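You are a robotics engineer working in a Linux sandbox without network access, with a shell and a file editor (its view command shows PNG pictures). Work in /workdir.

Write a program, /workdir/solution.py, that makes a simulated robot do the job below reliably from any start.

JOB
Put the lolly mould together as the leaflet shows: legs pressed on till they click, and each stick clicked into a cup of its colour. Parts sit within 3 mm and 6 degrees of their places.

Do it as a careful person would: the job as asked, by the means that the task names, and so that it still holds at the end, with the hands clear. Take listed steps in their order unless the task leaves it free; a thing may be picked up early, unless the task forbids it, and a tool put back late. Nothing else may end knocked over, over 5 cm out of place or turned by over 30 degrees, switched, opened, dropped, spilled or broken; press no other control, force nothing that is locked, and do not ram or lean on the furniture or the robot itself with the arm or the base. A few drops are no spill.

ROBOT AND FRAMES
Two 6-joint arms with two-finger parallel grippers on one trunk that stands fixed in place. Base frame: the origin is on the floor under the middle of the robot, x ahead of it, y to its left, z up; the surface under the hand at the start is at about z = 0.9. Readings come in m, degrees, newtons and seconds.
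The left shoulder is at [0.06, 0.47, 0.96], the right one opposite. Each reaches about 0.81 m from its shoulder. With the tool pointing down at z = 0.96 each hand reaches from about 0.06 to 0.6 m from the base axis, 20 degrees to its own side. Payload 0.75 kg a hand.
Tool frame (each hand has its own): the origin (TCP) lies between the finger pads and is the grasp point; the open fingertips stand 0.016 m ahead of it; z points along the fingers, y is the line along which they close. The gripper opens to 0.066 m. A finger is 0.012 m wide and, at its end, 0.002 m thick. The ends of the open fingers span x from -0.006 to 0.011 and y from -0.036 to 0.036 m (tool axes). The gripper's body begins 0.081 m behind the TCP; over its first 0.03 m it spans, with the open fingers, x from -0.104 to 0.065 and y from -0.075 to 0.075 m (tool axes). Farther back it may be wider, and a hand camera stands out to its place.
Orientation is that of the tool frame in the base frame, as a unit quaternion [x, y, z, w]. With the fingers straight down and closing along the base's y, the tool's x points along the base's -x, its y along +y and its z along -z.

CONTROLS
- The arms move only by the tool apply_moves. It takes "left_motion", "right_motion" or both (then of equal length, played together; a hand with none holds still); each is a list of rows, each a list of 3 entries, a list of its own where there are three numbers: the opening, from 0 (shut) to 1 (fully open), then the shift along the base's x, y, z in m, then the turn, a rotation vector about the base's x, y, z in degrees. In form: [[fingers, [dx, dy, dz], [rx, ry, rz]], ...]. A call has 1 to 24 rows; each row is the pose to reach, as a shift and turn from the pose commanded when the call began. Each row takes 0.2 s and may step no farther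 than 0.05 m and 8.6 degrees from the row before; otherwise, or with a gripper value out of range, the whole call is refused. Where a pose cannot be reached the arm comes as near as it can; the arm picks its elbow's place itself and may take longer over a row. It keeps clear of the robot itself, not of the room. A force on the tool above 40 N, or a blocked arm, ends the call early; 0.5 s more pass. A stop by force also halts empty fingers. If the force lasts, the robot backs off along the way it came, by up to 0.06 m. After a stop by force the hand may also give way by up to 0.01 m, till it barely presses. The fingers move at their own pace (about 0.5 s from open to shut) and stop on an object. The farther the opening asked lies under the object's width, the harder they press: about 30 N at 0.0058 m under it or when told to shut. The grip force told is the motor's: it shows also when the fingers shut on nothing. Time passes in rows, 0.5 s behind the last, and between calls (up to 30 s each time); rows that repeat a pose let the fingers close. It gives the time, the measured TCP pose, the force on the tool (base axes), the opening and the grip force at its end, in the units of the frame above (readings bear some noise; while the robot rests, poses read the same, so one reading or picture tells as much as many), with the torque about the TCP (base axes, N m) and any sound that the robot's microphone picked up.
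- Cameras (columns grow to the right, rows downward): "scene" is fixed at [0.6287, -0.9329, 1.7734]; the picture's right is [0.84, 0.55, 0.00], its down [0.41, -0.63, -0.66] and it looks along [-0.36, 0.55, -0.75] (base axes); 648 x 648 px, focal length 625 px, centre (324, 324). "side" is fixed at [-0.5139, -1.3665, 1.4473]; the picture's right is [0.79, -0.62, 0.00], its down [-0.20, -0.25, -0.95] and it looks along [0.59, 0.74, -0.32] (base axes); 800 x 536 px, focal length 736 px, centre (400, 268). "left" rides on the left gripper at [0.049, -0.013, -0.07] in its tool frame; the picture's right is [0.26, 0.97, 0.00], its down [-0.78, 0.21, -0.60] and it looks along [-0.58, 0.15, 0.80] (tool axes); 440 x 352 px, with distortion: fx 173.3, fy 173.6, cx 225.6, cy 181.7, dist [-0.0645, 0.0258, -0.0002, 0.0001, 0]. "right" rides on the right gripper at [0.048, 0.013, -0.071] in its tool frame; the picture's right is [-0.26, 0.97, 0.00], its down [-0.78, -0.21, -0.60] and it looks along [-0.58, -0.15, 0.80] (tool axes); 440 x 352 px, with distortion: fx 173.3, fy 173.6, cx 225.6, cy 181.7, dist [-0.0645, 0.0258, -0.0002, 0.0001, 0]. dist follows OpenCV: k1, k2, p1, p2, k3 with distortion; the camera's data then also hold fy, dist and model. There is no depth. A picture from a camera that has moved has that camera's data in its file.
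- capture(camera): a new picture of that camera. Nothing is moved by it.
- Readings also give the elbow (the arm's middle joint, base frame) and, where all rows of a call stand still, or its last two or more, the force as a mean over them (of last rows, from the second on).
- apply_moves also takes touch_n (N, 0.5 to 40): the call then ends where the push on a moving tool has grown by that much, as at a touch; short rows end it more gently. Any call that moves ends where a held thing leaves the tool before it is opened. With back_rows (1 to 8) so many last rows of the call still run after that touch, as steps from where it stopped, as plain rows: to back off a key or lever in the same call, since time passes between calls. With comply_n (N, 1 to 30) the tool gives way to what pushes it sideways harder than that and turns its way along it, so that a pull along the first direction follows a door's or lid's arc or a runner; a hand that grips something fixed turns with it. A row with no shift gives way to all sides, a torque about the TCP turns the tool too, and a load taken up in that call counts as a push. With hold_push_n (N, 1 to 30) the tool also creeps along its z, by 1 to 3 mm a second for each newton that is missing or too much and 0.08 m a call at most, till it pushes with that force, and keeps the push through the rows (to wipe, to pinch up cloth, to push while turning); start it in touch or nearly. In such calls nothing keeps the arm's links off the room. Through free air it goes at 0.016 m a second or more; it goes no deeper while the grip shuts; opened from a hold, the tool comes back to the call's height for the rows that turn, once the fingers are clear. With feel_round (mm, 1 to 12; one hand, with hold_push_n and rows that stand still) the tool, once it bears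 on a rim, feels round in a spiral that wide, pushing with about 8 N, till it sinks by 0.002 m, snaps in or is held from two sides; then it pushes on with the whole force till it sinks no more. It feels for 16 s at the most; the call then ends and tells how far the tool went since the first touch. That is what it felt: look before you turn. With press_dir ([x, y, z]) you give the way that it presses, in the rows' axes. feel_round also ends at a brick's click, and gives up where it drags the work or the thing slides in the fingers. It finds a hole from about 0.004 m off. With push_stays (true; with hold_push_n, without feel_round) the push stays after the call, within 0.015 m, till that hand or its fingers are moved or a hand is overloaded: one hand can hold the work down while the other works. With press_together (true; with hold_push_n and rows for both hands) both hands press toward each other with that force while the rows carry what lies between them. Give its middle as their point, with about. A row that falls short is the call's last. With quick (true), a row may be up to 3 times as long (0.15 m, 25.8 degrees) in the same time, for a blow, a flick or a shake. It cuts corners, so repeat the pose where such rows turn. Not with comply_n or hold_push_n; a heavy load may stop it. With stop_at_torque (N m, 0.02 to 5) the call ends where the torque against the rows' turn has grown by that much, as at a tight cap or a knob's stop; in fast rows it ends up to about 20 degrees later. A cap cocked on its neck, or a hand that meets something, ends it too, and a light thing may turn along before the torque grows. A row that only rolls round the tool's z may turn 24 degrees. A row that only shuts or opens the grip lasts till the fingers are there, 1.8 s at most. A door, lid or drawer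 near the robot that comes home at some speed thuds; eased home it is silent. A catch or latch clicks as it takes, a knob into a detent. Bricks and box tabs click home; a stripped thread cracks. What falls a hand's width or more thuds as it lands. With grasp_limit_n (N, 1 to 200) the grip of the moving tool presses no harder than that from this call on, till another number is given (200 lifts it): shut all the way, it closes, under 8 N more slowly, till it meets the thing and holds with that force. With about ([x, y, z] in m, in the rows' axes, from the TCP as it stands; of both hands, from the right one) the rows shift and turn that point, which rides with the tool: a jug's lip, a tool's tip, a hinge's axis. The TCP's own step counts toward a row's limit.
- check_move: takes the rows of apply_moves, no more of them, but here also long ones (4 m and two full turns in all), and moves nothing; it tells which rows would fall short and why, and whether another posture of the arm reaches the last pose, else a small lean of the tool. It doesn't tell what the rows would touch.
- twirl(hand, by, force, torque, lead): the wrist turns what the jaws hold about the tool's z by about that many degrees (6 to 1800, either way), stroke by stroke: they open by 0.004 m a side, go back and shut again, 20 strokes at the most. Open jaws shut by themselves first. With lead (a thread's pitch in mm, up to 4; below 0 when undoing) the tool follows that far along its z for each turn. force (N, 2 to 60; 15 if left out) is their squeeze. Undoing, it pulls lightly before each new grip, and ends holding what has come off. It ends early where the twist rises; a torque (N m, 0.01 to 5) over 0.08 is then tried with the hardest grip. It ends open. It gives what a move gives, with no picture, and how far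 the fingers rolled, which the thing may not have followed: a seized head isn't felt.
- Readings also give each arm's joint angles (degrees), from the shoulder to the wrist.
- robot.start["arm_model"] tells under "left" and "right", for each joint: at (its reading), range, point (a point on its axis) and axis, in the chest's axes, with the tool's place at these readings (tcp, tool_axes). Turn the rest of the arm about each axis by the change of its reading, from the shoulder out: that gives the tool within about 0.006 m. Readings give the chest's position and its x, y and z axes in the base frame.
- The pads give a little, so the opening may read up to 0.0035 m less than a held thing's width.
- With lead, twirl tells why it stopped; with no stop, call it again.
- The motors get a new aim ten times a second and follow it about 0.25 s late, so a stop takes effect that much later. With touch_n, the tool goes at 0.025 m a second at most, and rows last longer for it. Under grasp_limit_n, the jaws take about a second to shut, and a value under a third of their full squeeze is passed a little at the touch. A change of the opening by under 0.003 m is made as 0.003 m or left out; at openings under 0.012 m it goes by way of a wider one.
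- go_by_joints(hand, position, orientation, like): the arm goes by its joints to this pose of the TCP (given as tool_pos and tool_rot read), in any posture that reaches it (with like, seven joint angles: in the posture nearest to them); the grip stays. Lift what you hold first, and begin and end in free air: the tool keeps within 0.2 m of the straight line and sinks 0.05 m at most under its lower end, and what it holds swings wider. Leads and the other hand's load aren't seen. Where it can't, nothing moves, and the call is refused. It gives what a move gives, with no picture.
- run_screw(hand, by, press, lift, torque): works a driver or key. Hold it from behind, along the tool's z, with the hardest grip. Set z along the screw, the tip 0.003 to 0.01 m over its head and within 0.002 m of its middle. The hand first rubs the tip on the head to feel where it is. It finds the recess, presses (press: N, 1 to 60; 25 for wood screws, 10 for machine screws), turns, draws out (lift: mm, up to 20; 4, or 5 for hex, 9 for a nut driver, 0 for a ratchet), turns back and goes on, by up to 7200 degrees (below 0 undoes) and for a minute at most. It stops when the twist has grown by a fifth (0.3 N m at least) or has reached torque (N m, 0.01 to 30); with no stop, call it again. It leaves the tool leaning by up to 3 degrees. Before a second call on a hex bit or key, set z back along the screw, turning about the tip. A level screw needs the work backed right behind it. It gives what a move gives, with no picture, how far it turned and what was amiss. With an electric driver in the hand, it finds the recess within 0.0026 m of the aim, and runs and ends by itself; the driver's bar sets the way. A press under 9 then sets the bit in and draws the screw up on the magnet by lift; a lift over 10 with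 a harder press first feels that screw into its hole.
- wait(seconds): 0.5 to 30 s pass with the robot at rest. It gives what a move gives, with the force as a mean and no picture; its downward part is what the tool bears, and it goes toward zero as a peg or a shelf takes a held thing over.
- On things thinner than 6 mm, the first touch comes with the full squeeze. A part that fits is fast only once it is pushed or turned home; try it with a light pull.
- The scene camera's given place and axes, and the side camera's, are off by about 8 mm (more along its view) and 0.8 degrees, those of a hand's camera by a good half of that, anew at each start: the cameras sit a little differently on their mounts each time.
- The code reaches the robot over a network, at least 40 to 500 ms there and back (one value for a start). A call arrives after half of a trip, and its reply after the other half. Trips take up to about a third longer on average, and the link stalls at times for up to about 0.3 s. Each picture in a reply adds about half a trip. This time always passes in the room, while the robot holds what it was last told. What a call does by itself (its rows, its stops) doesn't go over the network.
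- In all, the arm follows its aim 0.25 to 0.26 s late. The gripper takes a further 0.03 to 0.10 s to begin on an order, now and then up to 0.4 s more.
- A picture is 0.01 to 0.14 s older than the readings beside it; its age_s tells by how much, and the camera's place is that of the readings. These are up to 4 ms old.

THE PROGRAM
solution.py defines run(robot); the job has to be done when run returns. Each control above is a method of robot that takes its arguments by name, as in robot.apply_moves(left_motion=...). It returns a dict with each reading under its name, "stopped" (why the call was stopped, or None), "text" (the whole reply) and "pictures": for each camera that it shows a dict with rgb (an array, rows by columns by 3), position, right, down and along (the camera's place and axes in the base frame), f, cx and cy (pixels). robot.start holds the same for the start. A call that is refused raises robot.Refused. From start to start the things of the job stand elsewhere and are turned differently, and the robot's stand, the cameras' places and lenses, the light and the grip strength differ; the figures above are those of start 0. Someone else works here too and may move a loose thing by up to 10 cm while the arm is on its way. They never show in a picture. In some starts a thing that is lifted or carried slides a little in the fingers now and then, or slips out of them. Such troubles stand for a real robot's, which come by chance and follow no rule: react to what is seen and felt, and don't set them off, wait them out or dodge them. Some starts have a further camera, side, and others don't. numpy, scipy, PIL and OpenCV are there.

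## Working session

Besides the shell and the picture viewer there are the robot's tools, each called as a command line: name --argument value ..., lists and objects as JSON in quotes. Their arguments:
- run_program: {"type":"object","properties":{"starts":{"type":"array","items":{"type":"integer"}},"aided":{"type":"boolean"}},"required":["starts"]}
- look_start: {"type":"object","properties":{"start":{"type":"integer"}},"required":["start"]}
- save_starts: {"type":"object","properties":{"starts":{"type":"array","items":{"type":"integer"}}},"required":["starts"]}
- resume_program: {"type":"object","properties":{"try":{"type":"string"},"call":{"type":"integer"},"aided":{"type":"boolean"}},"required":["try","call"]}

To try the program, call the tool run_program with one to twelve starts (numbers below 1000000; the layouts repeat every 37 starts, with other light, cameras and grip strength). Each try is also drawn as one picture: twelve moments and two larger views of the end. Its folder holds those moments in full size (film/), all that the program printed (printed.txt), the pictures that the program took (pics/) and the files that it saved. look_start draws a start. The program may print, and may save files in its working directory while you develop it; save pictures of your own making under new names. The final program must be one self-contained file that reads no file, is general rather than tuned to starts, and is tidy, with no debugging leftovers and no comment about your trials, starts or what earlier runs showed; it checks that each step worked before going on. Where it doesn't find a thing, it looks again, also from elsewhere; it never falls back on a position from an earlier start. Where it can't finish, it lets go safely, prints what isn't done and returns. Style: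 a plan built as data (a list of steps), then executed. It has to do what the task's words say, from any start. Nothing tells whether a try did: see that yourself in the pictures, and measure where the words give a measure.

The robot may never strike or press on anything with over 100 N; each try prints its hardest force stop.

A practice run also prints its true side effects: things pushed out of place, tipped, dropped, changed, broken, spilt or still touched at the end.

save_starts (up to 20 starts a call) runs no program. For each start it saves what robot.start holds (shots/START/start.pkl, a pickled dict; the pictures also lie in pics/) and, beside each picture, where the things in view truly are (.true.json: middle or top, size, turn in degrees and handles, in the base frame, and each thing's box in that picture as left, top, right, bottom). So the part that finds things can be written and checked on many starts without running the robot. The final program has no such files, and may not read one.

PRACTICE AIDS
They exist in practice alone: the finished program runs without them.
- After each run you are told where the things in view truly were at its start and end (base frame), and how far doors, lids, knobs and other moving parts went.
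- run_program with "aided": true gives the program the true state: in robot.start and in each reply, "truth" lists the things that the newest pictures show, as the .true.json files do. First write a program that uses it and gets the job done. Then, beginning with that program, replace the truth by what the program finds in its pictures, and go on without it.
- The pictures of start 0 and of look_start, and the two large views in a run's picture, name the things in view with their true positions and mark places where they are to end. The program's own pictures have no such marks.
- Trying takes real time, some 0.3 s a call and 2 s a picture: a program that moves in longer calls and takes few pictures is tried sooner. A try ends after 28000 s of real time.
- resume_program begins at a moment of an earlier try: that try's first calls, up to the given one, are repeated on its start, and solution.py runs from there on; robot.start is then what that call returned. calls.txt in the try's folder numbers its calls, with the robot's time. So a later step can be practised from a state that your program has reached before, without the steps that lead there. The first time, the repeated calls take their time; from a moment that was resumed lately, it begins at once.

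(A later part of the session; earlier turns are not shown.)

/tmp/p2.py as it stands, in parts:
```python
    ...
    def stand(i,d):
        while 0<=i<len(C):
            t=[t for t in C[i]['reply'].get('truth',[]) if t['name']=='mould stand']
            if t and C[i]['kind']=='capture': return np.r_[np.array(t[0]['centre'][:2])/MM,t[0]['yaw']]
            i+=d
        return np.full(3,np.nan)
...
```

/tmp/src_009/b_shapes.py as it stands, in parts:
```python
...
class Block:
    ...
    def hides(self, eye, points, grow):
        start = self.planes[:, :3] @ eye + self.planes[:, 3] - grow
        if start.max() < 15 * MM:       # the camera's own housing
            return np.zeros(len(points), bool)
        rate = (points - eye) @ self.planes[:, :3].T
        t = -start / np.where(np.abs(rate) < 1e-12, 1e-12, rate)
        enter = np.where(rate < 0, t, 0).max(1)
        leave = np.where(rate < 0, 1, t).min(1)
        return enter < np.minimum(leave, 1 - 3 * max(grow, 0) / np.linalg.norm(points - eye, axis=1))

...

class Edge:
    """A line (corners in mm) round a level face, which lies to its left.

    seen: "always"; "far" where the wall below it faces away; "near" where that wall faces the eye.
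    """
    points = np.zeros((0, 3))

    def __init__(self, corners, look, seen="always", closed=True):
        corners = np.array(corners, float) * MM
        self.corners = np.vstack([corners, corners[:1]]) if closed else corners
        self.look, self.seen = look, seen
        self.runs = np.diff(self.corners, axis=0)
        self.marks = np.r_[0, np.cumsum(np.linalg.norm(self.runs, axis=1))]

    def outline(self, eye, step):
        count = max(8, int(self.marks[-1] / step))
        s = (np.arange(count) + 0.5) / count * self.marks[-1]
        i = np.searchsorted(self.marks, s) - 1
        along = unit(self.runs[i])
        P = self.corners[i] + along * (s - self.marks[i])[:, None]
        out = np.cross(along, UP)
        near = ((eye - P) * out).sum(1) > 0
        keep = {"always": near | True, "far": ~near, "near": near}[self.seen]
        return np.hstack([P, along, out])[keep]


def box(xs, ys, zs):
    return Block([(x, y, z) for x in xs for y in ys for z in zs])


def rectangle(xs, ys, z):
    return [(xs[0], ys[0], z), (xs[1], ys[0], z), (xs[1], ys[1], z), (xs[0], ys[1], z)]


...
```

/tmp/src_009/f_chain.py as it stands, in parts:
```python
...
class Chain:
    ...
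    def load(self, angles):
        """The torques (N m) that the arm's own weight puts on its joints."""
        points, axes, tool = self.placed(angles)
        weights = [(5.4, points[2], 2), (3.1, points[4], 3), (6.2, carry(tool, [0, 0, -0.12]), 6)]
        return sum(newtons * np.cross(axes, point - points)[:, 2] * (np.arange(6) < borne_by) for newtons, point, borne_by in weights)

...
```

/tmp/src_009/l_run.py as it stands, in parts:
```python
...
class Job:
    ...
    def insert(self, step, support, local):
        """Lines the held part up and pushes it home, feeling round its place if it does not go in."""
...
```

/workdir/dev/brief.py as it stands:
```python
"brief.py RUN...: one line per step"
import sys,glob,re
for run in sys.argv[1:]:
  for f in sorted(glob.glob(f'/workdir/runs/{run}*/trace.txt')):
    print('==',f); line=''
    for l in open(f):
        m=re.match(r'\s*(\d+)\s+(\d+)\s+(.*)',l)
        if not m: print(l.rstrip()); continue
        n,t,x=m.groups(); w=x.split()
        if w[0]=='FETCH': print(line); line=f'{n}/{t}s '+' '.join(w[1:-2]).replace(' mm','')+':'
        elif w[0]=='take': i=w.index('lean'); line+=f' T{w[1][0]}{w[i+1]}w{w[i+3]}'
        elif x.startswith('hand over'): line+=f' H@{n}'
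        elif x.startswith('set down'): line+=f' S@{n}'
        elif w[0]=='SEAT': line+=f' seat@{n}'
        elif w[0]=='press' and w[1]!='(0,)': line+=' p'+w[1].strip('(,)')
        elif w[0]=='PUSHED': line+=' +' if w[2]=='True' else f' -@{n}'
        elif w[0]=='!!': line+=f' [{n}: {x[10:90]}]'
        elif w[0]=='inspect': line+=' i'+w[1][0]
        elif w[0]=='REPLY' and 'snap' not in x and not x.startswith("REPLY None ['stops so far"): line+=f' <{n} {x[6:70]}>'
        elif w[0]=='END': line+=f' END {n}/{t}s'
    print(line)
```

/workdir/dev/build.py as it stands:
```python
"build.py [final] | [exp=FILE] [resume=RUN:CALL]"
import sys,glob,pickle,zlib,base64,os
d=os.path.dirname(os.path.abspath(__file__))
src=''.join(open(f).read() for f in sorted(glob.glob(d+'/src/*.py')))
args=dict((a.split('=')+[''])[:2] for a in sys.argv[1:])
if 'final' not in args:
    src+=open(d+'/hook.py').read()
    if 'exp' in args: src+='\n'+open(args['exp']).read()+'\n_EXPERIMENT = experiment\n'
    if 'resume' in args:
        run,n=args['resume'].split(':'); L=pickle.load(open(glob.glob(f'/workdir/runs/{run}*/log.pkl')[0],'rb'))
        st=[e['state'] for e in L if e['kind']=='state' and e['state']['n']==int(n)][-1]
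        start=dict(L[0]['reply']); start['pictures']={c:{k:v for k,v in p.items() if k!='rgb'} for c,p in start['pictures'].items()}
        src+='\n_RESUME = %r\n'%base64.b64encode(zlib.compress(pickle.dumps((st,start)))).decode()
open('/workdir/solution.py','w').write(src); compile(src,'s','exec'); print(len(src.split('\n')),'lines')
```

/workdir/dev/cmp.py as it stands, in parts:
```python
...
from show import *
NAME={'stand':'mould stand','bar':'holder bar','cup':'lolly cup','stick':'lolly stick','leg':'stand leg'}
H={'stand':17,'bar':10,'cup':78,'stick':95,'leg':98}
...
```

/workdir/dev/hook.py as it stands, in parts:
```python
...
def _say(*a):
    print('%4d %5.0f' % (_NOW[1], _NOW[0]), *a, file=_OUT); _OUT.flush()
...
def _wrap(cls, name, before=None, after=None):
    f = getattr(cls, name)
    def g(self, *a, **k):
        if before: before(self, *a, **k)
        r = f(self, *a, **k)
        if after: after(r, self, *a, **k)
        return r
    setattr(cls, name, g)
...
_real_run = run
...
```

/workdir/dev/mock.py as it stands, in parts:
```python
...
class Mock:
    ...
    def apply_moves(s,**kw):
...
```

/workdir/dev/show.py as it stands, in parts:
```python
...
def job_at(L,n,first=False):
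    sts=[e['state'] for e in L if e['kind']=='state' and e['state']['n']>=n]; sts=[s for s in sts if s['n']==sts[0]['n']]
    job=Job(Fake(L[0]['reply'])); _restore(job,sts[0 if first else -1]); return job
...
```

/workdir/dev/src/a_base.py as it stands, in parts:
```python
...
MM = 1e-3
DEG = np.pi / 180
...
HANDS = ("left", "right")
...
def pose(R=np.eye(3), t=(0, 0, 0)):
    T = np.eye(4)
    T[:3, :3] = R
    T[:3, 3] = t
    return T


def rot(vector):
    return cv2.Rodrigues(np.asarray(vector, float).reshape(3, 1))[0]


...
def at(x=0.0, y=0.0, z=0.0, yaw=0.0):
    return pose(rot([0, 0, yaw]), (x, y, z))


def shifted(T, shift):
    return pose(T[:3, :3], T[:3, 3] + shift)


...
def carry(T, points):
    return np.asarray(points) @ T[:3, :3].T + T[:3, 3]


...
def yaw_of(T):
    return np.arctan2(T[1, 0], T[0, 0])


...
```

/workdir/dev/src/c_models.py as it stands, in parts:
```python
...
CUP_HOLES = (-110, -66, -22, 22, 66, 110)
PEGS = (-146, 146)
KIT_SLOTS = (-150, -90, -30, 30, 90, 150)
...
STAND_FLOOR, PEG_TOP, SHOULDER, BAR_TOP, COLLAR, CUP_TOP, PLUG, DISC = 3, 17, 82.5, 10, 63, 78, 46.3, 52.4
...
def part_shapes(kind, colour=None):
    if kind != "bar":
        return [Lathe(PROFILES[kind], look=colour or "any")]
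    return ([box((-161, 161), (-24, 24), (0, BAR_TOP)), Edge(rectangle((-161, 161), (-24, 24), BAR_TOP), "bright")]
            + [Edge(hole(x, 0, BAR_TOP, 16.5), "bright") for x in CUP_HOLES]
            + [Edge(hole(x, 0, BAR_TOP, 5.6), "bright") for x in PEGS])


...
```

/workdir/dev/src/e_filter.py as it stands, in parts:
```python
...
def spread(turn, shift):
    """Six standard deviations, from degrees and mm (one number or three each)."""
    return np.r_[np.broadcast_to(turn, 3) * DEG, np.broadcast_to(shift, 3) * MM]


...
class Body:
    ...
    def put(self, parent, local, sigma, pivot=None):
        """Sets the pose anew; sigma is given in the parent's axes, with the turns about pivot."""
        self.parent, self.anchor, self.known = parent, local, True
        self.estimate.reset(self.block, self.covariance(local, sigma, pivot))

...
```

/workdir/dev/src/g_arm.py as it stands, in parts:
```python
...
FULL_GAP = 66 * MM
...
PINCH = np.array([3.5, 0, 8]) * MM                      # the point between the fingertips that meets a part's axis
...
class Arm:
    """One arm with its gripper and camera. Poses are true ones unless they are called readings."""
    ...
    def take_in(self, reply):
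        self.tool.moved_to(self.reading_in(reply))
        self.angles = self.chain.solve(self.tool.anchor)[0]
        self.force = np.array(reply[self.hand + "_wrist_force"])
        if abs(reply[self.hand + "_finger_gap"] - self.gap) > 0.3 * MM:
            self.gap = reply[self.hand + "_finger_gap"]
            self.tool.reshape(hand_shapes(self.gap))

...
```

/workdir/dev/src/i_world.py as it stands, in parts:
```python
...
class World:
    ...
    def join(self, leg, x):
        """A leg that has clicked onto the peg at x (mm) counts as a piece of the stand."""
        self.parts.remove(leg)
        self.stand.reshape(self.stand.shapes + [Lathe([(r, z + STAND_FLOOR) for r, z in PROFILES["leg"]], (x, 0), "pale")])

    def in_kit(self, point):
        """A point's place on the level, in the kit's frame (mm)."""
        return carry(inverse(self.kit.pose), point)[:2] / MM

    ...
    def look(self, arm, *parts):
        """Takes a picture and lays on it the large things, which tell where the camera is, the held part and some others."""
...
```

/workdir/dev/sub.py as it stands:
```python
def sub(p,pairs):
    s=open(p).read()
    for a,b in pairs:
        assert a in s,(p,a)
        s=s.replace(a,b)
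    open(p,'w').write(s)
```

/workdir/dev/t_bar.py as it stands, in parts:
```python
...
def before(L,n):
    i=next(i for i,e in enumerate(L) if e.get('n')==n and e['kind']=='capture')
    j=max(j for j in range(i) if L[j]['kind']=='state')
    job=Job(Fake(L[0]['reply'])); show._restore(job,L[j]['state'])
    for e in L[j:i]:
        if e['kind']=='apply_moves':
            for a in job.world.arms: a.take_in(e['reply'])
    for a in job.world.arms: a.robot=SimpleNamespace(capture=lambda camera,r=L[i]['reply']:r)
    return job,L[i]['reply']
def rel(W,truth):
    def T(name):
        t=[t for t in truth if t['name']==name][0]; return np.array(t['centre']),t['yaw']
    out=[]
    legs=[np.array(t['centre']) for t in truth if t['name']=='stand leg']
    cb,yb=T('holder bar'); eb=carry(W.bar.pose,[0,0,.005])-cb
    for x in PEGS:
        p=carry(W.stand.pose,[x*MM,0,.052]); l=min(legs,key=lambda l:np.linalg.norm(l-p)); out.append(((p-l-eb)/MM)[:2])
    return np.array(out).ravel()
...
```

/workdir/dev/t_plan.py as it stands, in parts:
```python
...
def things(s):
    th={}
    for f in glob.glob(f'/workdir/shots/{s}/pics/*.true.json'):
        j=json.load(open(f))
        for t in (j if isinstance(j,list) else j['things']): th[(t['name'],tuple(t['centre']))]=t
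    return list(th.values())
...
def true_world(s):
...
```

View /workdir/v/a.png

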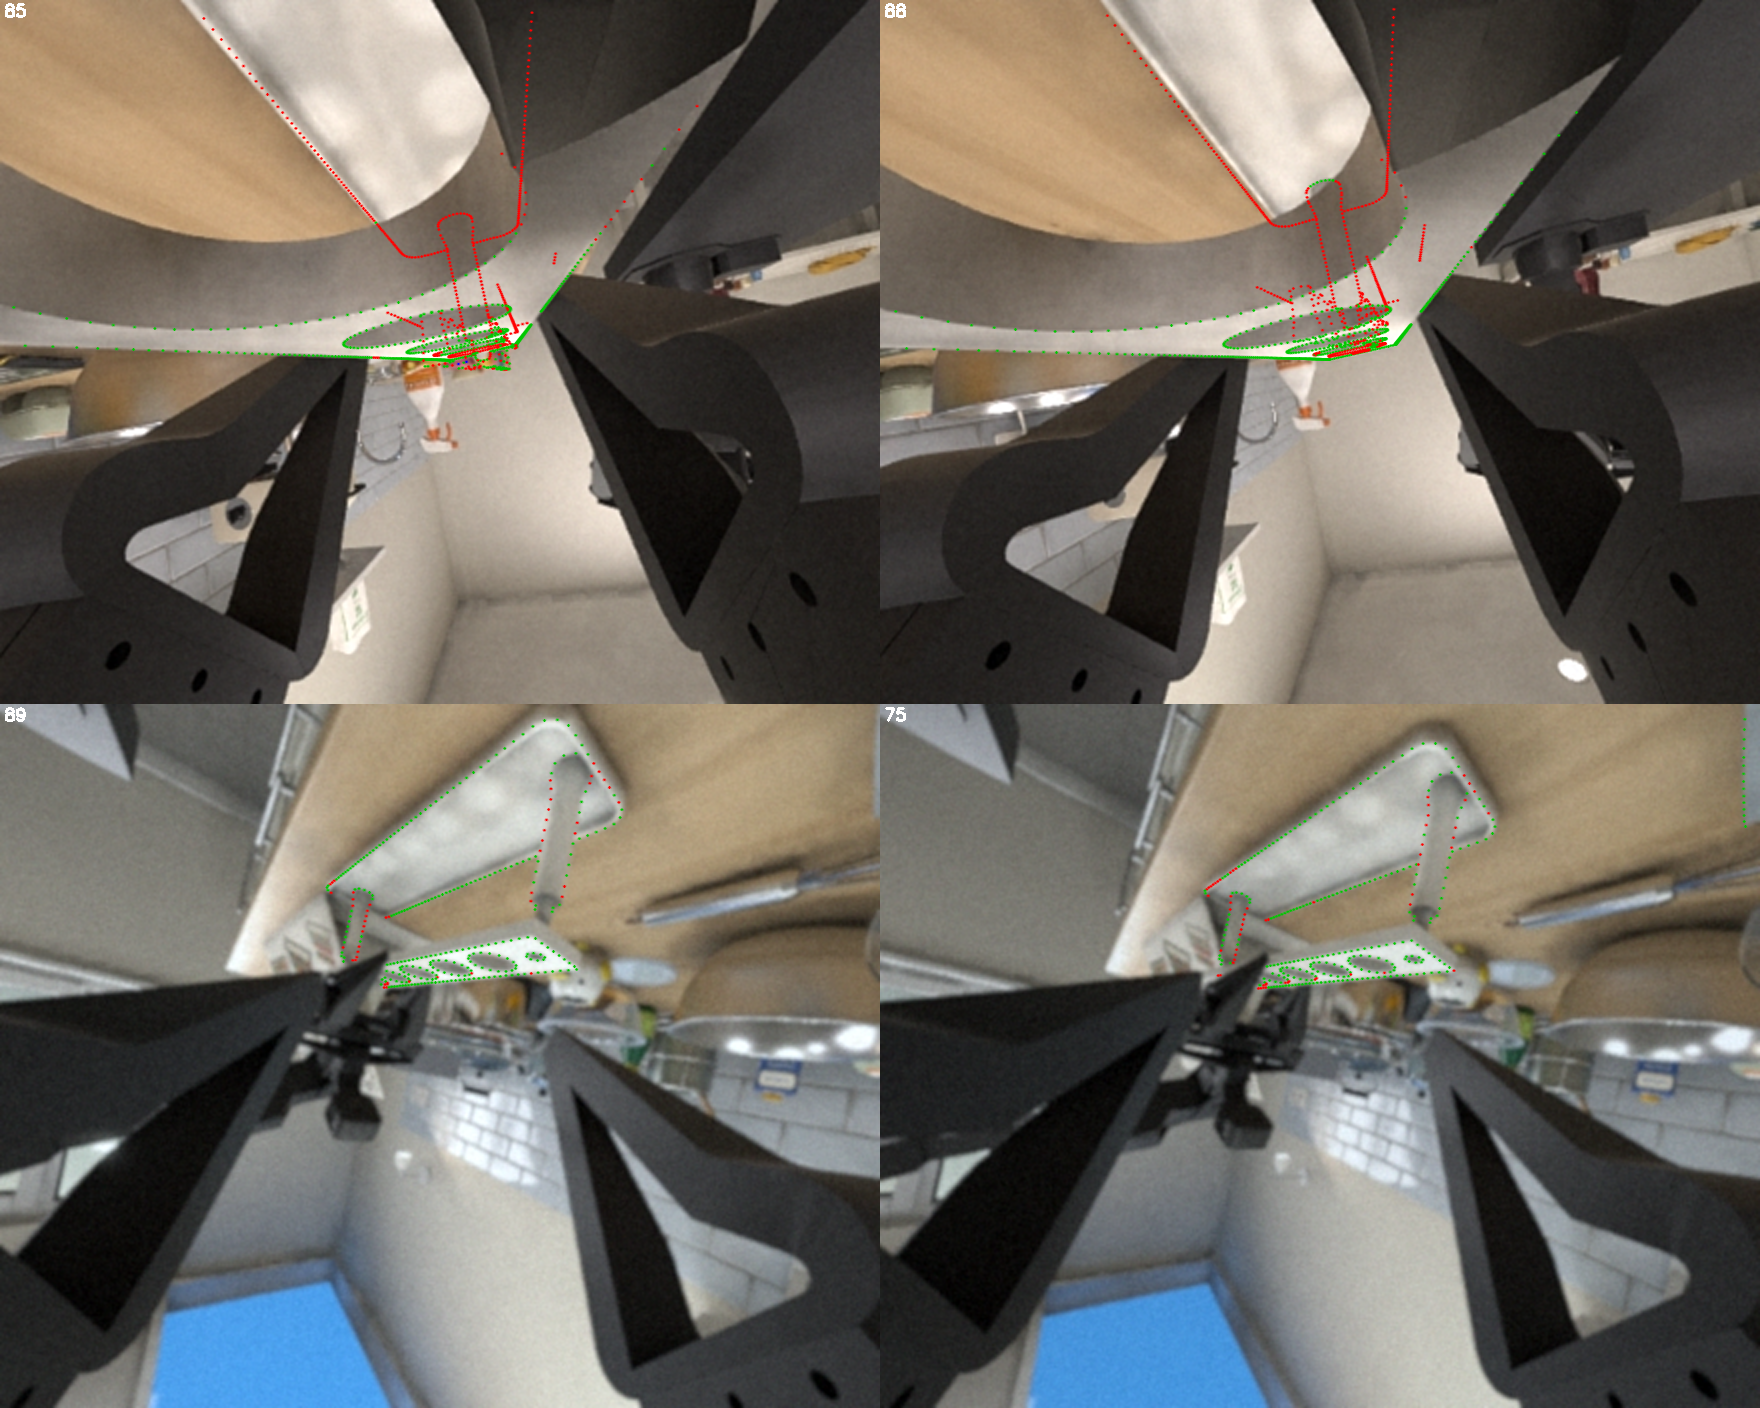

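```bash
cd /workdir/dev; cat > /tmp/ed.py <<'E'
import sys; sys.path.insert(0,'/workdir/dev')
from sub import sub
sub('src/b_shapes.py',[
('if start.max() < 15 * MM: ','if start.max() < 8 * MM:  '),
('''class Edge:
''','''class Plate(Block):
    """A level block with a row of holes (mm) along x, through which things can be seen."""

    def __init__(self, corners, holes, radius):
        super().__init__(corners)
        self.holes, self.radius = np.outer(holes, [MM, 0]), radius * MM

    def hides(self, eye, points, grow):
        ray = points - eye
        crossings = np.array([eye[:2] + ray[:, :2] * (z - eye[2]) / np.minimum(ray[:, 2:], -1e-6) for z in np.unique(self.points[:, 2])])
        through = np.linalg.norm(crossings[:, :, None] - self.holes, axis=-1) < self.radius
        return super().hides(eye, points, grow) & ~through.all(0).any(1)


class Edge:
''')])
sub('src/c_models.py',[
('''    return ([box((-161, 161), (-24, 24), (0, BAR_TOP)), Edge(rectangle((-161, 161), (-24, 24), BAR_TOP), "bright")]''',
'''    bottom, top = (rectangle((-161, 161), (-24, 24), z) for z in (0, BAR_TOP))
    return ([Plate(bottom + top, CUP_HOLES, 15), Edge(top, "bright")]''')])
E
python3 /tmp/ed.py
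cat > t_bar2.py <<'E'
from t_bar import *
import sys
def relerr(W,truth):
    ts={t['name']:t for t in truth}; s,b=ts['mould stand'],ts['holder bar']
    d=(carry(W.bar.pose,[0,0,.005])-b['centre']-(W.stand.pose[:3,3]+[0,0,.0078]-s['centre']))/MM
    return '%s y%+.1f'%(d,((yaw_of(W.bar.pose)-yaw_of(W.stand.pose))/DEG-b['yaw']+s['yaw']+90)%180-90)
for run in sys.argv[1:]:
    L=load(run); n0=[e['state']['n'] for e in L if e['kind']=='state' and e['tag']=='seat' and e['state']['arms'][1][4]==7][0]
    caps=[e['n'] for e in L if e['kind']=='capture' and e['n']>n0]
    job,_=before(L,caps[0]); W=job.world; T=W.right.hold.tool
    if len(W.parts)==15:
        for x in PEGS: p=job.done['leg',x]; W.seated.discard(p); W.join(p,x)
    print(run,'lean %.0f x %.0f'%(-np.degrees(np.arctan2(T[2,0],-T[2,2])),carry(T,PINCH)[0]/MM))
    for e in L:
        if caps[0]<=e.get('n',0)<=caps[3]:
            if e['kind']=='apply_moves':
                for a in W.arms: a.take_in(e['reply'])
            if e['kind']=='capture':
                arm=W.arms[HANDS.index(e['kw']['camera'])]; arm.robot=SimpleNamespace(capture=lambda camera:e['reply'])
                v=W.look(arm,W.stand,W.bar); f=v.fits[W.stand]
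                print('  ',e['n'],arm.hand[0],'stand %.2f/%d'%(f.score,f.count),'new',relerr(W,e['reply']['truth']),' old',relerr(job_at(L,e['n'],True).world,e['reply']['truth']))
E
python3 t_bar2.py 009_start60 009_start51 009_start66 009_start73 008_start5 008_start62
```

```text
009_start60 lean 45 x 0
   71 r stand 1.00/27 new [+0.3 -0.4 -0.3] y-0.6  old [+0.8 -0.0 +0.2] y+0.0
   72 l stand 0.74/186 new [+0.9 -0.3 -0.9] y+0.5  old [+2.0 -0.9 -1.2] y+0.6
   74 r stand 0.96/27 new [+1.4 +0.2 -1.0] y-0.1  old [+2.2 -0.2 -1.2] y-0.0
   75 l stand 0.77/175 new [+1.8 -0.3 -0.1] y-0.1  old [+2.5 -1.1 -0.5] y-0.1
009_start51 lean 34 x -44
   77 r stand 1.00/37 new [+0.4 +0.7 -0.1] y-0.2  old [+2.6 +0.6 +0.5] y-0.7
   78 l stand 0.88/236 new [+0.6 +0.3 -1.0] y-0.1  old [+0.2 +0.4 -0.8] y-0.6
   80 r stand 1.00/75 new [+0.4 +0.2 +0.1] y-0.5  old [+0.5 +0.1 -0.2] y-0.7
   81 l stand 0.87/223 new [+0.2 +0.2 -0.7] y-0.5  old [+0.2 +0.2 -1.0] y-0.7
009_start66 lean 34 x -44
   71 r stand 0.86/44 new [+1.2 -0.7 -0.6] y+0.2  old [+0.4 -1.6 -1.0] y+0.5
   72 l stand 0.84/220 new [+1.4 -3.5 -0.3] y-1.8  old [+0.5 -1.7 -0.1] y-1.4
   74 r stand 0.96/28 new [+0.6 +0.7 +0.1] y+0.1  old [+0.4 +0.3 +0.5] y-0.6
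   75 l stand 0.80/212 new [+1.1 +0.0 -0.1] y+0.1  old [+0.7 -0.4 -0.1] y-0.5
009_start73 lean 34 x -44
   78 r stand 0.93/28 new [-1.0 -2.6 -0.3] y+0.0  old [-0.2 -2.6 -0.2] y-0.2
   79 l stand 0.77/203 new [+0.7 -0.1 -0.3] y+0.1  old [+0.5 -0.2 -0.1] y-0.2
   81 r stand 1.00/25 new [+0.7 -0.0 -0.7] y+0.2  old [+0.3 +0.2 -0.0] y+0.0
   82 l stand 0.75/200 new [+0.8 +0.2 -0.6] y+0.2  old [+0.4 +0.2 -0.3] y+0.0
008_start5 lean 45 x 0
   68 r stand 1.00/26 new [+0.3 -2.8 +0.4] y+0.7  old [-0.4 -2.9 -1.0] y+0.7
   69 l stand 0.82/183 new [+1.2 -0.8 -0.7] y+0.6  old [+0.6 -3.6 -0.7] y+0.6
   71 r stand 1.00/29 new [+0.7 -0.3 +0.0] y+0.0  old [+0.1 -3.0 -0.0] y-0.1
   72 l stand 0.73/172 new [+0.8 -0.0 -0.5] y-0.0  old [+0.3 -2.6 -0.5] y-0.0
008_start62 lean 34 x -44
   69 r stand 0.81/42 new [+0.4 -2.0 -0.1] y+0.2  old [+0.6 -2.6 -0.5] y-0.1
   70 l stand 0.75/186 new [+1.2 -0.7 -1.8] y+0.2  old [+0.6 -1.7 -1.8] y+0.1
   72 r stand 0.91/35 new [+1.3 -0.9 -0.6] y-0.0  old [+0.7 -1.8 -0.6] y-0.2
   73 l stand 0.77/178 new [+1.5 -1.1 -0.8] y-0.1  old [+0.9 -1.9 -0.7] y-0.1
```

```bash
cd /workdir/dev; grep -l "left the tool" /workdir/runs/*/trace.txt /workdir/runs/*/printed.txt /workdir/runs/*/calls.txt 2>/dev/null; grep -h "left the tool\|slid\|slipped" /workdir/runs/*/trace.txt | cut -c1-200 | head; cat > /tmp/sl.py <<'E'
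import re,glob,numpy as np
for f in sorted(glob.glob('/workdir/runs/00[789]*/trace.txt')):
    last={}; out=[]
    for l in open(f):
        if ' take ' in l or 'hand over' in l: last={}
        if 'PUSHED' in l: last={'r':None}
        m=re.match(r'\s*(\d+).*watch (\w).*held \[(.*?)\] \[(.*?)\]',l)
        if m:
            r=np.array(m[3].split(),float); t=np.array(m[4].split(),float); h=m[2]
            if h not in last:
                if np.abs(r).max()>6 or np.abs(t).max()>4.5: out.append(f'{m[1]}{h} first {r} {t}')
            elif last[h] is not None and (np.abs(r-last[h][0]).max()>3 or np.abs(t-last[h][1]).max()>2): out.append(f'{m[1]}{h} jump {r-last[h][0]} {t-last[h][1]}')
            last[h]=(r,t)
    print(f.split('/')[3],out)
E
python3 /tmp/sl.py
```

```text
/workdir/runs/007_start5/trace.txt
/workdir/runs/007_start5/printed.txt
  39    74 !! FAILED the leg has slid in the fingers
  58   144    REPLY stopped in row 4 (left hand): the held thing left the tool; the commanded pose is now the measured one ['stopped in row 4 (left hand): the held thing left the tool; the commanded p
  58   144 !! FAILED the left arm stopped: stopped in row 4 (left hand): the held thing left the tool; the commanded pose is now the measured one
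  88   222    REPLY stopped in row 24 (right hand): the held thing left the tool; the commanded pose is now the measured one ['stopped in row 24 (right hand): the held thing left the tool; the command
  88   222 !! FAILED the right arm stopped: stopped in row 24 (right hand): the held thing left the tool; the commanded pose is now the measured one
 292   628 !! FAILED the pink stick has slid in the fingers
 261   627 !! FAILED the teal stick has slid in the fingers
 284   684 !! FAILED the pink stick has slid in the fingers
007_start32 ['43r jump [ 0.  -9.7  0. ] [2.6 0.1 1.6]', '285r jump [ 0.3 -0.8 -0. ] [3.5 0.3 2.5]']
007_start5 []
008_start5 ['130l first [-1.2 -1.7  0.5] [ 2.9 -0.5 -5.8]', '252l first [-1.  -0.8  0.6] [ 1.5 -0.4 -5.2]', '292r jump [  0.5 -26.5  -0.3] [-19.2   0.5 -13.6]', '296r jump [-0.7 23.9  0.8] [19.9 -0.1 13.2]']
008_start62 ['69r first [-0.2  6.8  0.2] [ 0.9 -0.1  2.2]', '92r jump [-0.7  4.1  0.5] [-2.9 -0.6  1.8]', '164r first [-1.  -3.6  0.4] [ 3.   0.3 -4.9]', '237r first [-0.5 -2.   1.1] [5.  0.1 3. ]', '265r jump [-1.4  8.1  0.8] [ 6.4 -0.1  9.9]', '284l first [ 0.3 -3.8 -0.6] [-7.4  1.6  8. ]']
009_start51 ['112r first [ 1.3  0.9 -1.1] [4.6 0.  1.1]', '502l first [ 0.   1.8 -0.1] [-1.3  0.9  5.2]']
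009_start60 ['78r jump [0.1 3.8 0.1] [-0.3  0.  -0.2]', '85r jump [0.1 3.8 0.1] [-0.3  0.1 -0.2]', '240r jump [-0.8  3.4  0.2] [-1.5 -0.3  0.8]']
009_start66 ['115r first [ 1.  -4.  -0.4] [ 3.7  0.5 -5.3]', '117r jump [-0.3  3.7  0.2] [ 0.   0.2 -0.6]']
009_start73 ['298l first [ 0.1  2.1 -0.3] [ 7.8  0.1 -0. ]', '323l first [-1.   3.1  1.9] [-1.1  0.8  4.9]']
```

```bash
cd /workdir/dev; python3 - <<'E'
from t_plan import *
for s in (21,22,13,33,26,29,25,32,31,36):
    th=things(s); b=[t for t in th if t['name']=='holder bar'][0]; W=true_world(s)
    print(s,b['centre'],'stand',W.in_kit(W.stand.pose[:3,3]).round(),[(str(p),W.in_kit(carry(p.pose,p.middle)).round().tolist()) for p in W.parts if p.colour and min(abs(W.in_kit(p.pose[:3,3])[1]-y)+min(abs(W.in_kit(p.pose[:3,3])[0]-x) for x in KIT_SLOTS) for y in (61,121))>6])
E
python3 brief.py 007_start5 | head -12 | cut -c1-420
```

```text
21 [0.333, 0.189, 0.919] stand [409.  98.] [('teal stick', [353.0, -25.0]), ('pink cup', [259.0, -11.0]), ('teal cup', [39.0, 200.0])]
22 [0.356, 0.12, 0.919] stand [399.  42.] [('pink cup', [265.0, -57.0]), ('yellow cup', [26.0, 183.0])]
13 [0.356, 0.17, 0.919] stand [410.  64.] [('teal stick', [1.0, 186.0]), ('yellow cup', [331.0, -38.0])]
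33 [0.293, 0.128, 0.919] stand [414. 100.] [('yellow stick', [470.0, -13.0]), ('pink cup', [12.0, 196.0]), ('teal cup', [274.0, 4.0])]
26 [0.306, 0.17, 0.919] stand [392.  59.] [('pink stick', [460.0, 173.0]), ('yellow cup', [398.0, -34.0])]
29 [0.356, 0.12, 0.919] stand [452.  38.] [('yellow stick', [3.0, 177.0]), ('yellow cup', [232.0, 82.0])]
25 [0.284, 0.073, 0.919] stand [416.  72.] [('yellow stick', [308.0, -18.0]), ('pink cup', [35.0, 199.0]), ('yellow cup', [508.0, 150.0])]
32 [0.456, 0.27, 0.919] stand [415.  80.] [('yellow stick', [301.0, -34.0])]
31 [0.287, 0.14, 0.919] stand [470.  98.] [('pink cup', [29.0, 194.0]), ('teal cup', [256.0, -3.0])]
36 [0.301, 0.229, 0.919] stand [453. -22.] [('yellow stick', [457.0, 127.0]), ('pink cup', [37.0, 187.0]), ('teal cup', [256.0, 99.0])]
== /workdir/runs/007_start5/trace.txt
 il ir il
7/29s leg at 146: Tr32w18 seat@13 p24 +
23/68s leg at -146: Tl32w18 S@28 Tr42w18 seat@42 p24 +
51/128s bar at 0: Tl-0w14 H@56 <58 stopped in row 4 (left hand): the held thing left the tool; the > [58: the left arm stopped: stopped in row 4 (left hand): the held thing left the tool] il
63/151s bar at 0: Tl-0w14 H@68 seat@80 [80: the bar cannot be fitted with this grip]
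81/201s bar at 0: [81: no bar could be taken]
82/204s bar at 0: [82: no bar could be taken]
83/206s bar at 0: [83: no bar could be taken]
84/209s bar at 0: [84: no bar could be taken]
85/211s bar at 0: [85: no bar could be taken]
86/213s bar at 0: [86: no bar could be taken] <88 stopped in row 24 (right hand): the held thing left the tool; th> [88: the right arm stopped: stopped in row 24 (right hand): the held thing left the t] END 91/232s
```

```bash
cd /workdir/dev; cat > chaos.py <<'E'
# development only: self-made mishaps, to practise the recoveries
_TABLE = {
 (333,189): {('leg',-146):('drop','left'), ('cup',-66):('drop','right'), ('cup',66):('stand',(-.03,.03,.22)), ('stick',-110):('drop','left'), ('stick',-22):('part',(.0,-.07))},
 (356,120): {('leg',146):('stand',(-.03,.05,-.2)), ('cup',-110):('part',(0.,-.08)), ('cup',-22):('drop','left'), ('stick',-66):('drop','right'), ('stick',22):('stand',(.03,-.05,.15))},
 (356,170): {('leg',-146):('drop','right'), ('bar',0):('stand',(-.03,-.05,.15)), ('cup',22):('slide','right'), ('stick',22):('drop','right'), ('cup',-66):('part',(.05,.05))},
 (293,128): {('bar',0):('drop','left'), ('cup',-110):('drop','right'), ('stick',-110):('slide','left'), ('stick',66):('drop','left'), ('leg',146):('part',(.0,.06))},
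}
def experiment(robot):
    b = [t['centre'] for t in robot.start['truth'] if t['name'] == 'holder bar'][0]
    plan = dict(min(_TABLE.items(), key=lambda kv: np.hypot(kv[0][0] - b[0] * 1000, kv[0][1] - b[1] * 1000))[1]); now = [None]
    def pending(what): 
        e = plan.get(now[0]); return e[1] if e and e[0] == what else None
    _wrap(Job, 'perform', lambda self, step: now.__setitem__(0, (step.kind, step.x)))
    def seat(self, step):
        d = pending('stand')
        if d:
            del plan[now[0]]; s = self.world.stand; s.anchor = shifted(s.anchor, [d[0], d[1], 0]) @ at(yaw=d[2]); _say('!! CHAOS    stand belief moved', d)
    _wrap(Job, 'seat', seat)
    choose = Job.choose
    def choose2(self, step):
        d = pending('part')
        if d:
            del plan[now[0]]; p = choose(self, step)[0].part; T = shifted(p.pose, [d[0], d[1], 0]); p.put(None, T, spread(1, 2)); _say('!! CHAOS    part belief moved', p)
        return choose(self, step)
    Job.choose = choose2
    follow = Arm.follow
    def follow2(self, path, free=True):
        what = 'drop' if pending('drop') == self.hand else 'slide' if pending('slide') == self.hand else None
        if what and self.held and len(path) > 7:
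            del plan[now[0]]; k = len(path) // 3; follow(self, path[:k], free); _say('!! CHAOS    ' + what, self.held, self.held.pose[:3, 3] / MM)
            if what == 'slide': self.held.anchor = pose(t=PINCH + [.004, 0, .004]) @ pose(rot([0, 14 * DEG, 0])) @ pose(t=-PINCH) @ self.held.anchor
            else:
                row = lambda g: [g, [0, 0, 0], [0, 0, 0]]
                self.robot.apply_moves(**{self.hand + '_motion': [row(min(1, self.gap / FULL_GAP + .45))] * 4 + [row(0)] * 4})
            path = path[k:]
        follow(self, path, free)
    Arm.follow = follow2
    _real_run(robot)
E
python3 build.py exp=chaos.py
```

```text
2139 lines
```

run_program --starts '[58,59,50,70]' --aided true

```text
start 58: the program ran to its end; ended at 233 s after 100 calls; force stops 0; side effects: lolly cup on the floor; picture: runs/010_start58/film.png
truly, at the start (base frame, m): mould stand middle [0.431, -0.22, 0.908], turned -88.0 degrees; holder bar middle [0.333, 0.189, 0.919], turned -90.0 degrees; lolly cup middle [0.454, 0.218, 0.943], turned -90.0 degrees; lolly cup middle [0.453, 0.038, 0.943], turned -90.0 degrees; lolly cup middle [0.455, 0.338, 0.943], turned -90.0 degrees; lolly cup middle [0.322, -0.069, 0.939], turned -20.0 degrees; lolly cup middle [0.455, 0.278, 0.943], turned -90.0 degrees; lolly cup middle [0.533, 0.15, 0.939], turned 22.0 degrees; stand leg middle [0.331, 0.38, 0.955], turned -90.0 degrees; stand leg middle [0.329, -0.002, 0.955], turned -90.0 degrees; lolly stick middle [0.394, 0.099, 0.951], turned -90.0 degrees; lolly stick middle [0.395, 0.279, 0.951], turned -90.0 degrees; lolly stick middle [0.308, -0.164, 0.92], turned 36.0 degrees; lolly stick middle [0.395, 0.339, 0.951], turned -90.0 degrees; lolly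 stick middle [0.393, 0.039, 0.951], turned -90.0 degrees; lolly stick middle [0.394, 0.219, 0.951], turned -90.0 degrees
truly, at the end (base frame, m): mould stand middle [0.485, 0.051, 0.951], turned -87.0 degrees; holder bar middle [0.333, 0.189, 0.919], turned -90.0 degrees; lolly cup middle [0.456, 0.212, 0.944], turned -90.0 degrees; lolly cup middle [0.449, 0.072, 0.934], turned 177.0 degrees; lolly cup middle [0.454, 0.338, 0.943], turned -90.0 degrees; lolly cup middle [0.28, 0.013, 0.015], turned -106.0 degrees; lolly cup middle [0.454, 0.278, 0.943], turned -90.0 degrees; lolly cup middle [0.546, 0.144, 0.94], turned 26.0 degrees; stand leg middle [0.416, 0.305, 0.93], turned -96.0 degrees; stand leg middle [0.497, -0.101, 0.959], turned -166.0 degrees; lolly stick middle [0.392, 0.102, 0.951], turned -70.0 degrees; lolly stick middle [0.394, 0.279, 0.951], turned -90.0 degrees; lolly stick middle [0.308, -0.164, 0.92], turned 36.0 degrees; lolly stick middle [0.397, 0.341, 0.951], turned -86.0 degrees; lolly stick middle [0.39, 0.038, 0.952], turned -91.0 degrees; lolly stick middle [0.396, 0.221, 0.951], turned -90.0 degrees
leg at -146 mm: a part has slipped out of the fingers
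leg at -146 mm: no leg could be taken
leg at -146 mm: no leg could be taken
leg at -146 mm: no free way for the right arm
leg at -146 mm: no free way for the right arm
leg at -146 mm: the leg is not seen in the fingers
leg at -146 mm: the stand is not where it was
leg at -146 mm: the stand was not found
Not done: leg at -146 mm, bar at 0 mm, pink cup at -110 mm, yellow cup at -66 mm, teal cup at -22 mm, pink cup at 22 mm, yellow cup at 66 mm, teal cup at 110 mm, pink stick at -110 mm, yellow stick at -66 mm, teal stick at -22 mm, pink stick at 22 mm, yellow stick at 66 mm, teal stick at 110 mm
calls 100 robot s 233.3 real s 600

start 59: the program ran to its end; ended at 1559 s after 734 calls; force stops 0; side effects: lolly stick on the floor; picture: runs/010_start59/film.png
truly, at the start (base frame, m): mould stand middle [0.398, -0.279, 0.908], turned -84.0 degrees; holder bar middle [0.356, 0.12, 0.919], turned -90.0 degrees; lolly cup middle [0.477, 0.15, 0.943], turned -90.0 degrees; lolly cup middle [0.299, -0.145, 0.939], turned 86.0 degrees; lolly cup middle [0.477, 0.27, 0.943], turned -90.0 degrees; lolly cup middle [0.539, 0.094, 0.939], turned 86.0 degrees; lolly cup middle [0.477, 0.21, 0.943], turned -90.0 degrees; lolly cup middle [0.477, 0.03, 0.943], turned -90.0 degrees; stand leg middle [0.353, 0.311, 0.955], turned -90.0 degrees; stand leg middle [0.353, -0.071, 0.955], turned -90.0 degrees; lolly stick middle [0.417, 0.03, 0.951], turned -90.0 degrees; lolly stick middle [0.417, 0.21, 0.951], turned -90.0 degrees; lolly stick middle [0.417, 0.09, 0.951], turned -90.0 degrees; lolly stick middle [0.417, 0.27, 0.951], turned -90.0 degrees; lolly stick middle [0.417, -0.03, 0.951], turned -90.0 degrees; lolly stick middle [0.417, 0.15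, 0.951], turned -90.0 degrees
truly, at the end (base frame, m): mould stand middle [0.373, -0.269, 0.908], turned -94.0 degrees; holder bar middle [0.372, -0.268, 0.991], turned -94.0 degrees; lolly cup middle [0.375, -0.246, 0.971], turned -109.0 degrees; lolly cup middle [0.367, -0.334, 0.971], turned 79.0 degrees; lolly cup middle [0.381, -0.158, 0.971], turned -124.0 degrees; lolly cup middle [0.365, -0.377, 0.971], turned 19.0 degrees; lolly cup middle [0.378, -0.202, 0.971], turned -108.0 degrees; lolly cup middle [0.372, -0.289, 0.971], turned -115.0 degrees; stand leg middle [0.384, -0.124, 0.953], turned 160.0 degrees; stand leg middle [0.362, -0.415, 0.953], turned 131.0 degrees; lolly stick middle [0.365, -0.377, 1.006], turned -138.0 degrees; lolly stick middle [0.367, -0.334, 1.006], turned 85.0 degrees; lolly stick middle [0.372, -0.289, 1.006], turned -154.0 degrees; lolly stick middle [0.45, -0.391, 0.921], turned -77.0 degrees; lolly stick middle [0.34, -0.096, 0.021], turned 32.0 degrees; lolly stick middle [0.381, -0.158, 1.006], turned 176.0 degrees
leg at 146 mm: the stand is not where it was
pink cup at -110 mm: the pink cup is not where it was
yellow stick at -66 mm: a part has slipped out of the fingers
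pink stick at 22 mm: the stand is not where it was
pink stick at 22 mm: the stand was not found
pink stick at 22 mm: the stand was not found
pink stick at 22 mm: the stand was not found
pink stick at 22 mm: the stand was not found
pink stick at 22 mm: the stand was not found
pink stick at 22 mm: the stand was not found
pink stick at 22 mm: the stand was not found
yellow stick at 66 mm: no stick could be taken
yellow stick at 66 mm: no stick could be taken
yellow stick at 66 mm: no stick could be taken
yellow stick at 66 mm: no stick could be taken
yellow stick at 66 mm: no stick could be taken
yellow stick at 66 mm: no stick could be taken
yellow stick at 66 mm: no stick could be taken
yellow stick at 66 mm: no stick could be taken
Not done: pink stick at 22 mm, yellow stick at 66 mm
calls 734 robot s 1559.0 real s 3391

start 50: the program ran to its end; ended at 1012 s after 441 calls; force stops 0; side effects: none; picture: runs/010_start50/film.png
truly, at the start (base frame, m): mould stand middle [0.42, -0.24, 0.908], turned -90.0 degrees; holder bar middle [0.356, 0.17, 0.919], turned -90.0 degrees; lolly cup middle [0.477, 0.2, 0.943], turned -90.0 degrees; lolly cup middle [0.318, -0.161, 0.939], turned 82.0 degrees; lolly cup middle [0.477, 0.32, 0.943], turned -90.0 degrees; lolly cup middle [0.477, 0.14, 0.943], turned -90.0 degrees; lolly cup middle [0.477, 0.26, 0.943], turned -90.0 degrees; lolly cup middle [0.477, 0.08, 0.943], turned -90.0 degrees; stand leg middle [0.353, 0.361, 0.955], turned -90.0 degrees; stand leg middle [0.353, -0.021, 0.955], turned -90.0 degrees; lolly stick middle [0.417, 0.08, 0.951], turned -90.0 degrees; lolly stick middle [0.417, 0.26, 0.951], turned -90.0 degrees; lolly stick middle [0.417, 0.14, 0.951], turned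 -90.0 degrees; lolly stick middle [0.417, 0.32, 0.951], turned -90.0 degrees; lolly stick middle [0.417, 0.02, 0.951], turned -90.0 degrees; lolly stick middle [0.542, 0.169, 0.92], turned 77.0 degrees
truly, at the end (base frame, m): mould stand middle [0.428, -0.229, 0.908], turned -90.0 degrees; holder bar middle [0.428, -0.229, 0.991], turned -90.0 degrees; lolly cup middle [0.428, -0.206, 0.971], turned -90.0 degrees; lolly cup middle [0.428, -0.295, 0.971], turned 96.0 degrees; lolly cup middle [0.426, -0.119, 0.971], turned -107.0 degrees; lolly cup middle [0.428, -0.338, 0.971], turned -153.0 degrees; lolly cup middle [0.426, -0.162, 0.971], turned -152.0 degrees; lolly cup middle [0.429, -0.25, 0.971], turned -120.0 degrees; stand leg middle [0.428, -0.083, 0.953], turned -106.0 degrees; stand leg middle [0.428, -0.375, 0.953], turned 135.0 degrees; lolly stick middle [0.428, -0.338, 1.006], turned -119.0 degrees; lolly stick middle [0.426, -0.162, 1.006], turned 90.0 degrees; lolly stick middle [0.429, -0.25, 1.006], turned 150.0 degrees; lolly stick middle [0.428, -0.206, 1.006], turned -73.0 degrees; lolly stick middle [0.428, -0.295, 1.006], turned -135.0 degrees; lolly stick middle [0.426, -0.119, 1.006], turned 76.0 degrees
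bar at 0 mm: the bar is not seen in the fingers
bar at 0 mm: the stand is not where it was
yellow cup at -66 mm: the yellow cup is not where it was
teal cup at 110 mm: the stand is not where it was
pink stick at 22 mm: a part has slipped out of the fingers
pink stick at 22 mm: no stick could be taken
The mould is put together.
calls 441 robot s 1012.4 real s 2359

start 70: the program ran to its end; ended at 1246 s after 599 calls; force stops 0; side effects: lolly stick on the floor; picture: runs/010_start70/film.png
truly, at the start (base frame, m): mould stand middle [0.371, -0.291, 0.908], turned -89.0 degrees; holder bar middle [0.293, 0.128, 0.919], turned -93.0 degrees; lolly cup middle [0.488, 0.106, 0.939], turned 179.0 degrees; lolly cup middle [0.405, -0.029, 0.943], turned -93.0 degrees; lolly cup middle [0.422, 0.271, 0.943], turned -93.0 degrees; lolly cup middle [0.412, 0.091, 0.943], turned -93.0 degrees; lolly cup middle [0.419, 0.211, 0.943], turned -93.0 degrees; lolly cup middle [0.283, -0.146, 0.939], turned -168.0 degrees; stand leg middle [0.301, 0.319, 0.955], turned -93.0 degrees; stand leg middle [0.279, -0.062, 0.955], turned -93.0 degrees; lolly stick middle [0.349, 0.035, 0.951], turned -93.0 degrees; lolly stick middle [0.359, 0.214, 0.951], turned -93.0 degrees; lolly stick middle [0.352, 0.095, 0.951], turned -93.0 degrees; lolly stick middle [0.363, 0.274, 0.951], turned -93.0 degrees; lolly stick middle [0.255, -0.341, 0.92], turned -85.0 degrees; lolly stick middle [0.356, 0.155, 0.951], turned -93.0 degrees
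truly, at the end (base frame, m): mould stand middle [0.376, -0.287, 0.908], turned -89.0 degrees; holder bar middle [0.375, -0.288, 0.991], turned -89.0 degrees; lolly cup middle [0.375, -0.31, 0.971], turned 150.0 degrees; lolly cup middle [0.375, -0.221, 0.971], turned -88.0 degrees; lolly cup middle [0.375, -0.399, 0.971], turned 120.0 degrees; lolly cup middle [0.373, -0.178, 0.971], turned -131.0 degrees; lolly cup middle [0.376, -0.354, 0.971], turned -89.0 degrees; lolly cup middle [0.374, -0.265, 0.971], turned 176.0 degrees; stand leg middle [0.374, -0.141, 0.953], turned -90.0 degrees; stand leg middle [0.378, -0.433, 0.953], turned 136.0 degrees; lolly stick middle [0.373, -0.178, 1.006], turned -104.0 degrees; lolly stick middle [0.241, 0.193, 0.021], turned 21.0 degrees; lolly stick middle [0.374, -0.265, 1.006], turned -119.0 degrees; lolly stick middle [0.375, -0.31, 1.006], turned -104.0 degrees; lolly stick middle [0.375, -0.221, 1.006], turned -132.0 degrees; lolly stick middle [0.375, -0.399, 1.006], turned -134.0 degrees
leg at 146 mm: the leg is not where it was
bar at 0 mm: a part has slipped out of the fingers
bar at 0 mm: the bar is not seen in the fingers
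pink cup at -110 mm: a part has slipped out of the fingers
yellow stick at -66 mm: the yellow stick is not where it was
yellow stick at 66 mm: a part has slipped out of the fingers
yellow stick at 66 mm: no stick could be taken
yellow stick at 66 mm: no stick could be taken
yellow stick at 66 mm: no stick could be taken
yellow stick at 66 mm: no stick could be taken
yellow stick at 66 mm: no stick could be taken
yellow stick at 66 mm: no stick could be taken
yellow stick at 66 mm: no stick could be taken
Not done: yellow stick at 66 mm
calls 599 robot s 1246.3 real s 2718
```

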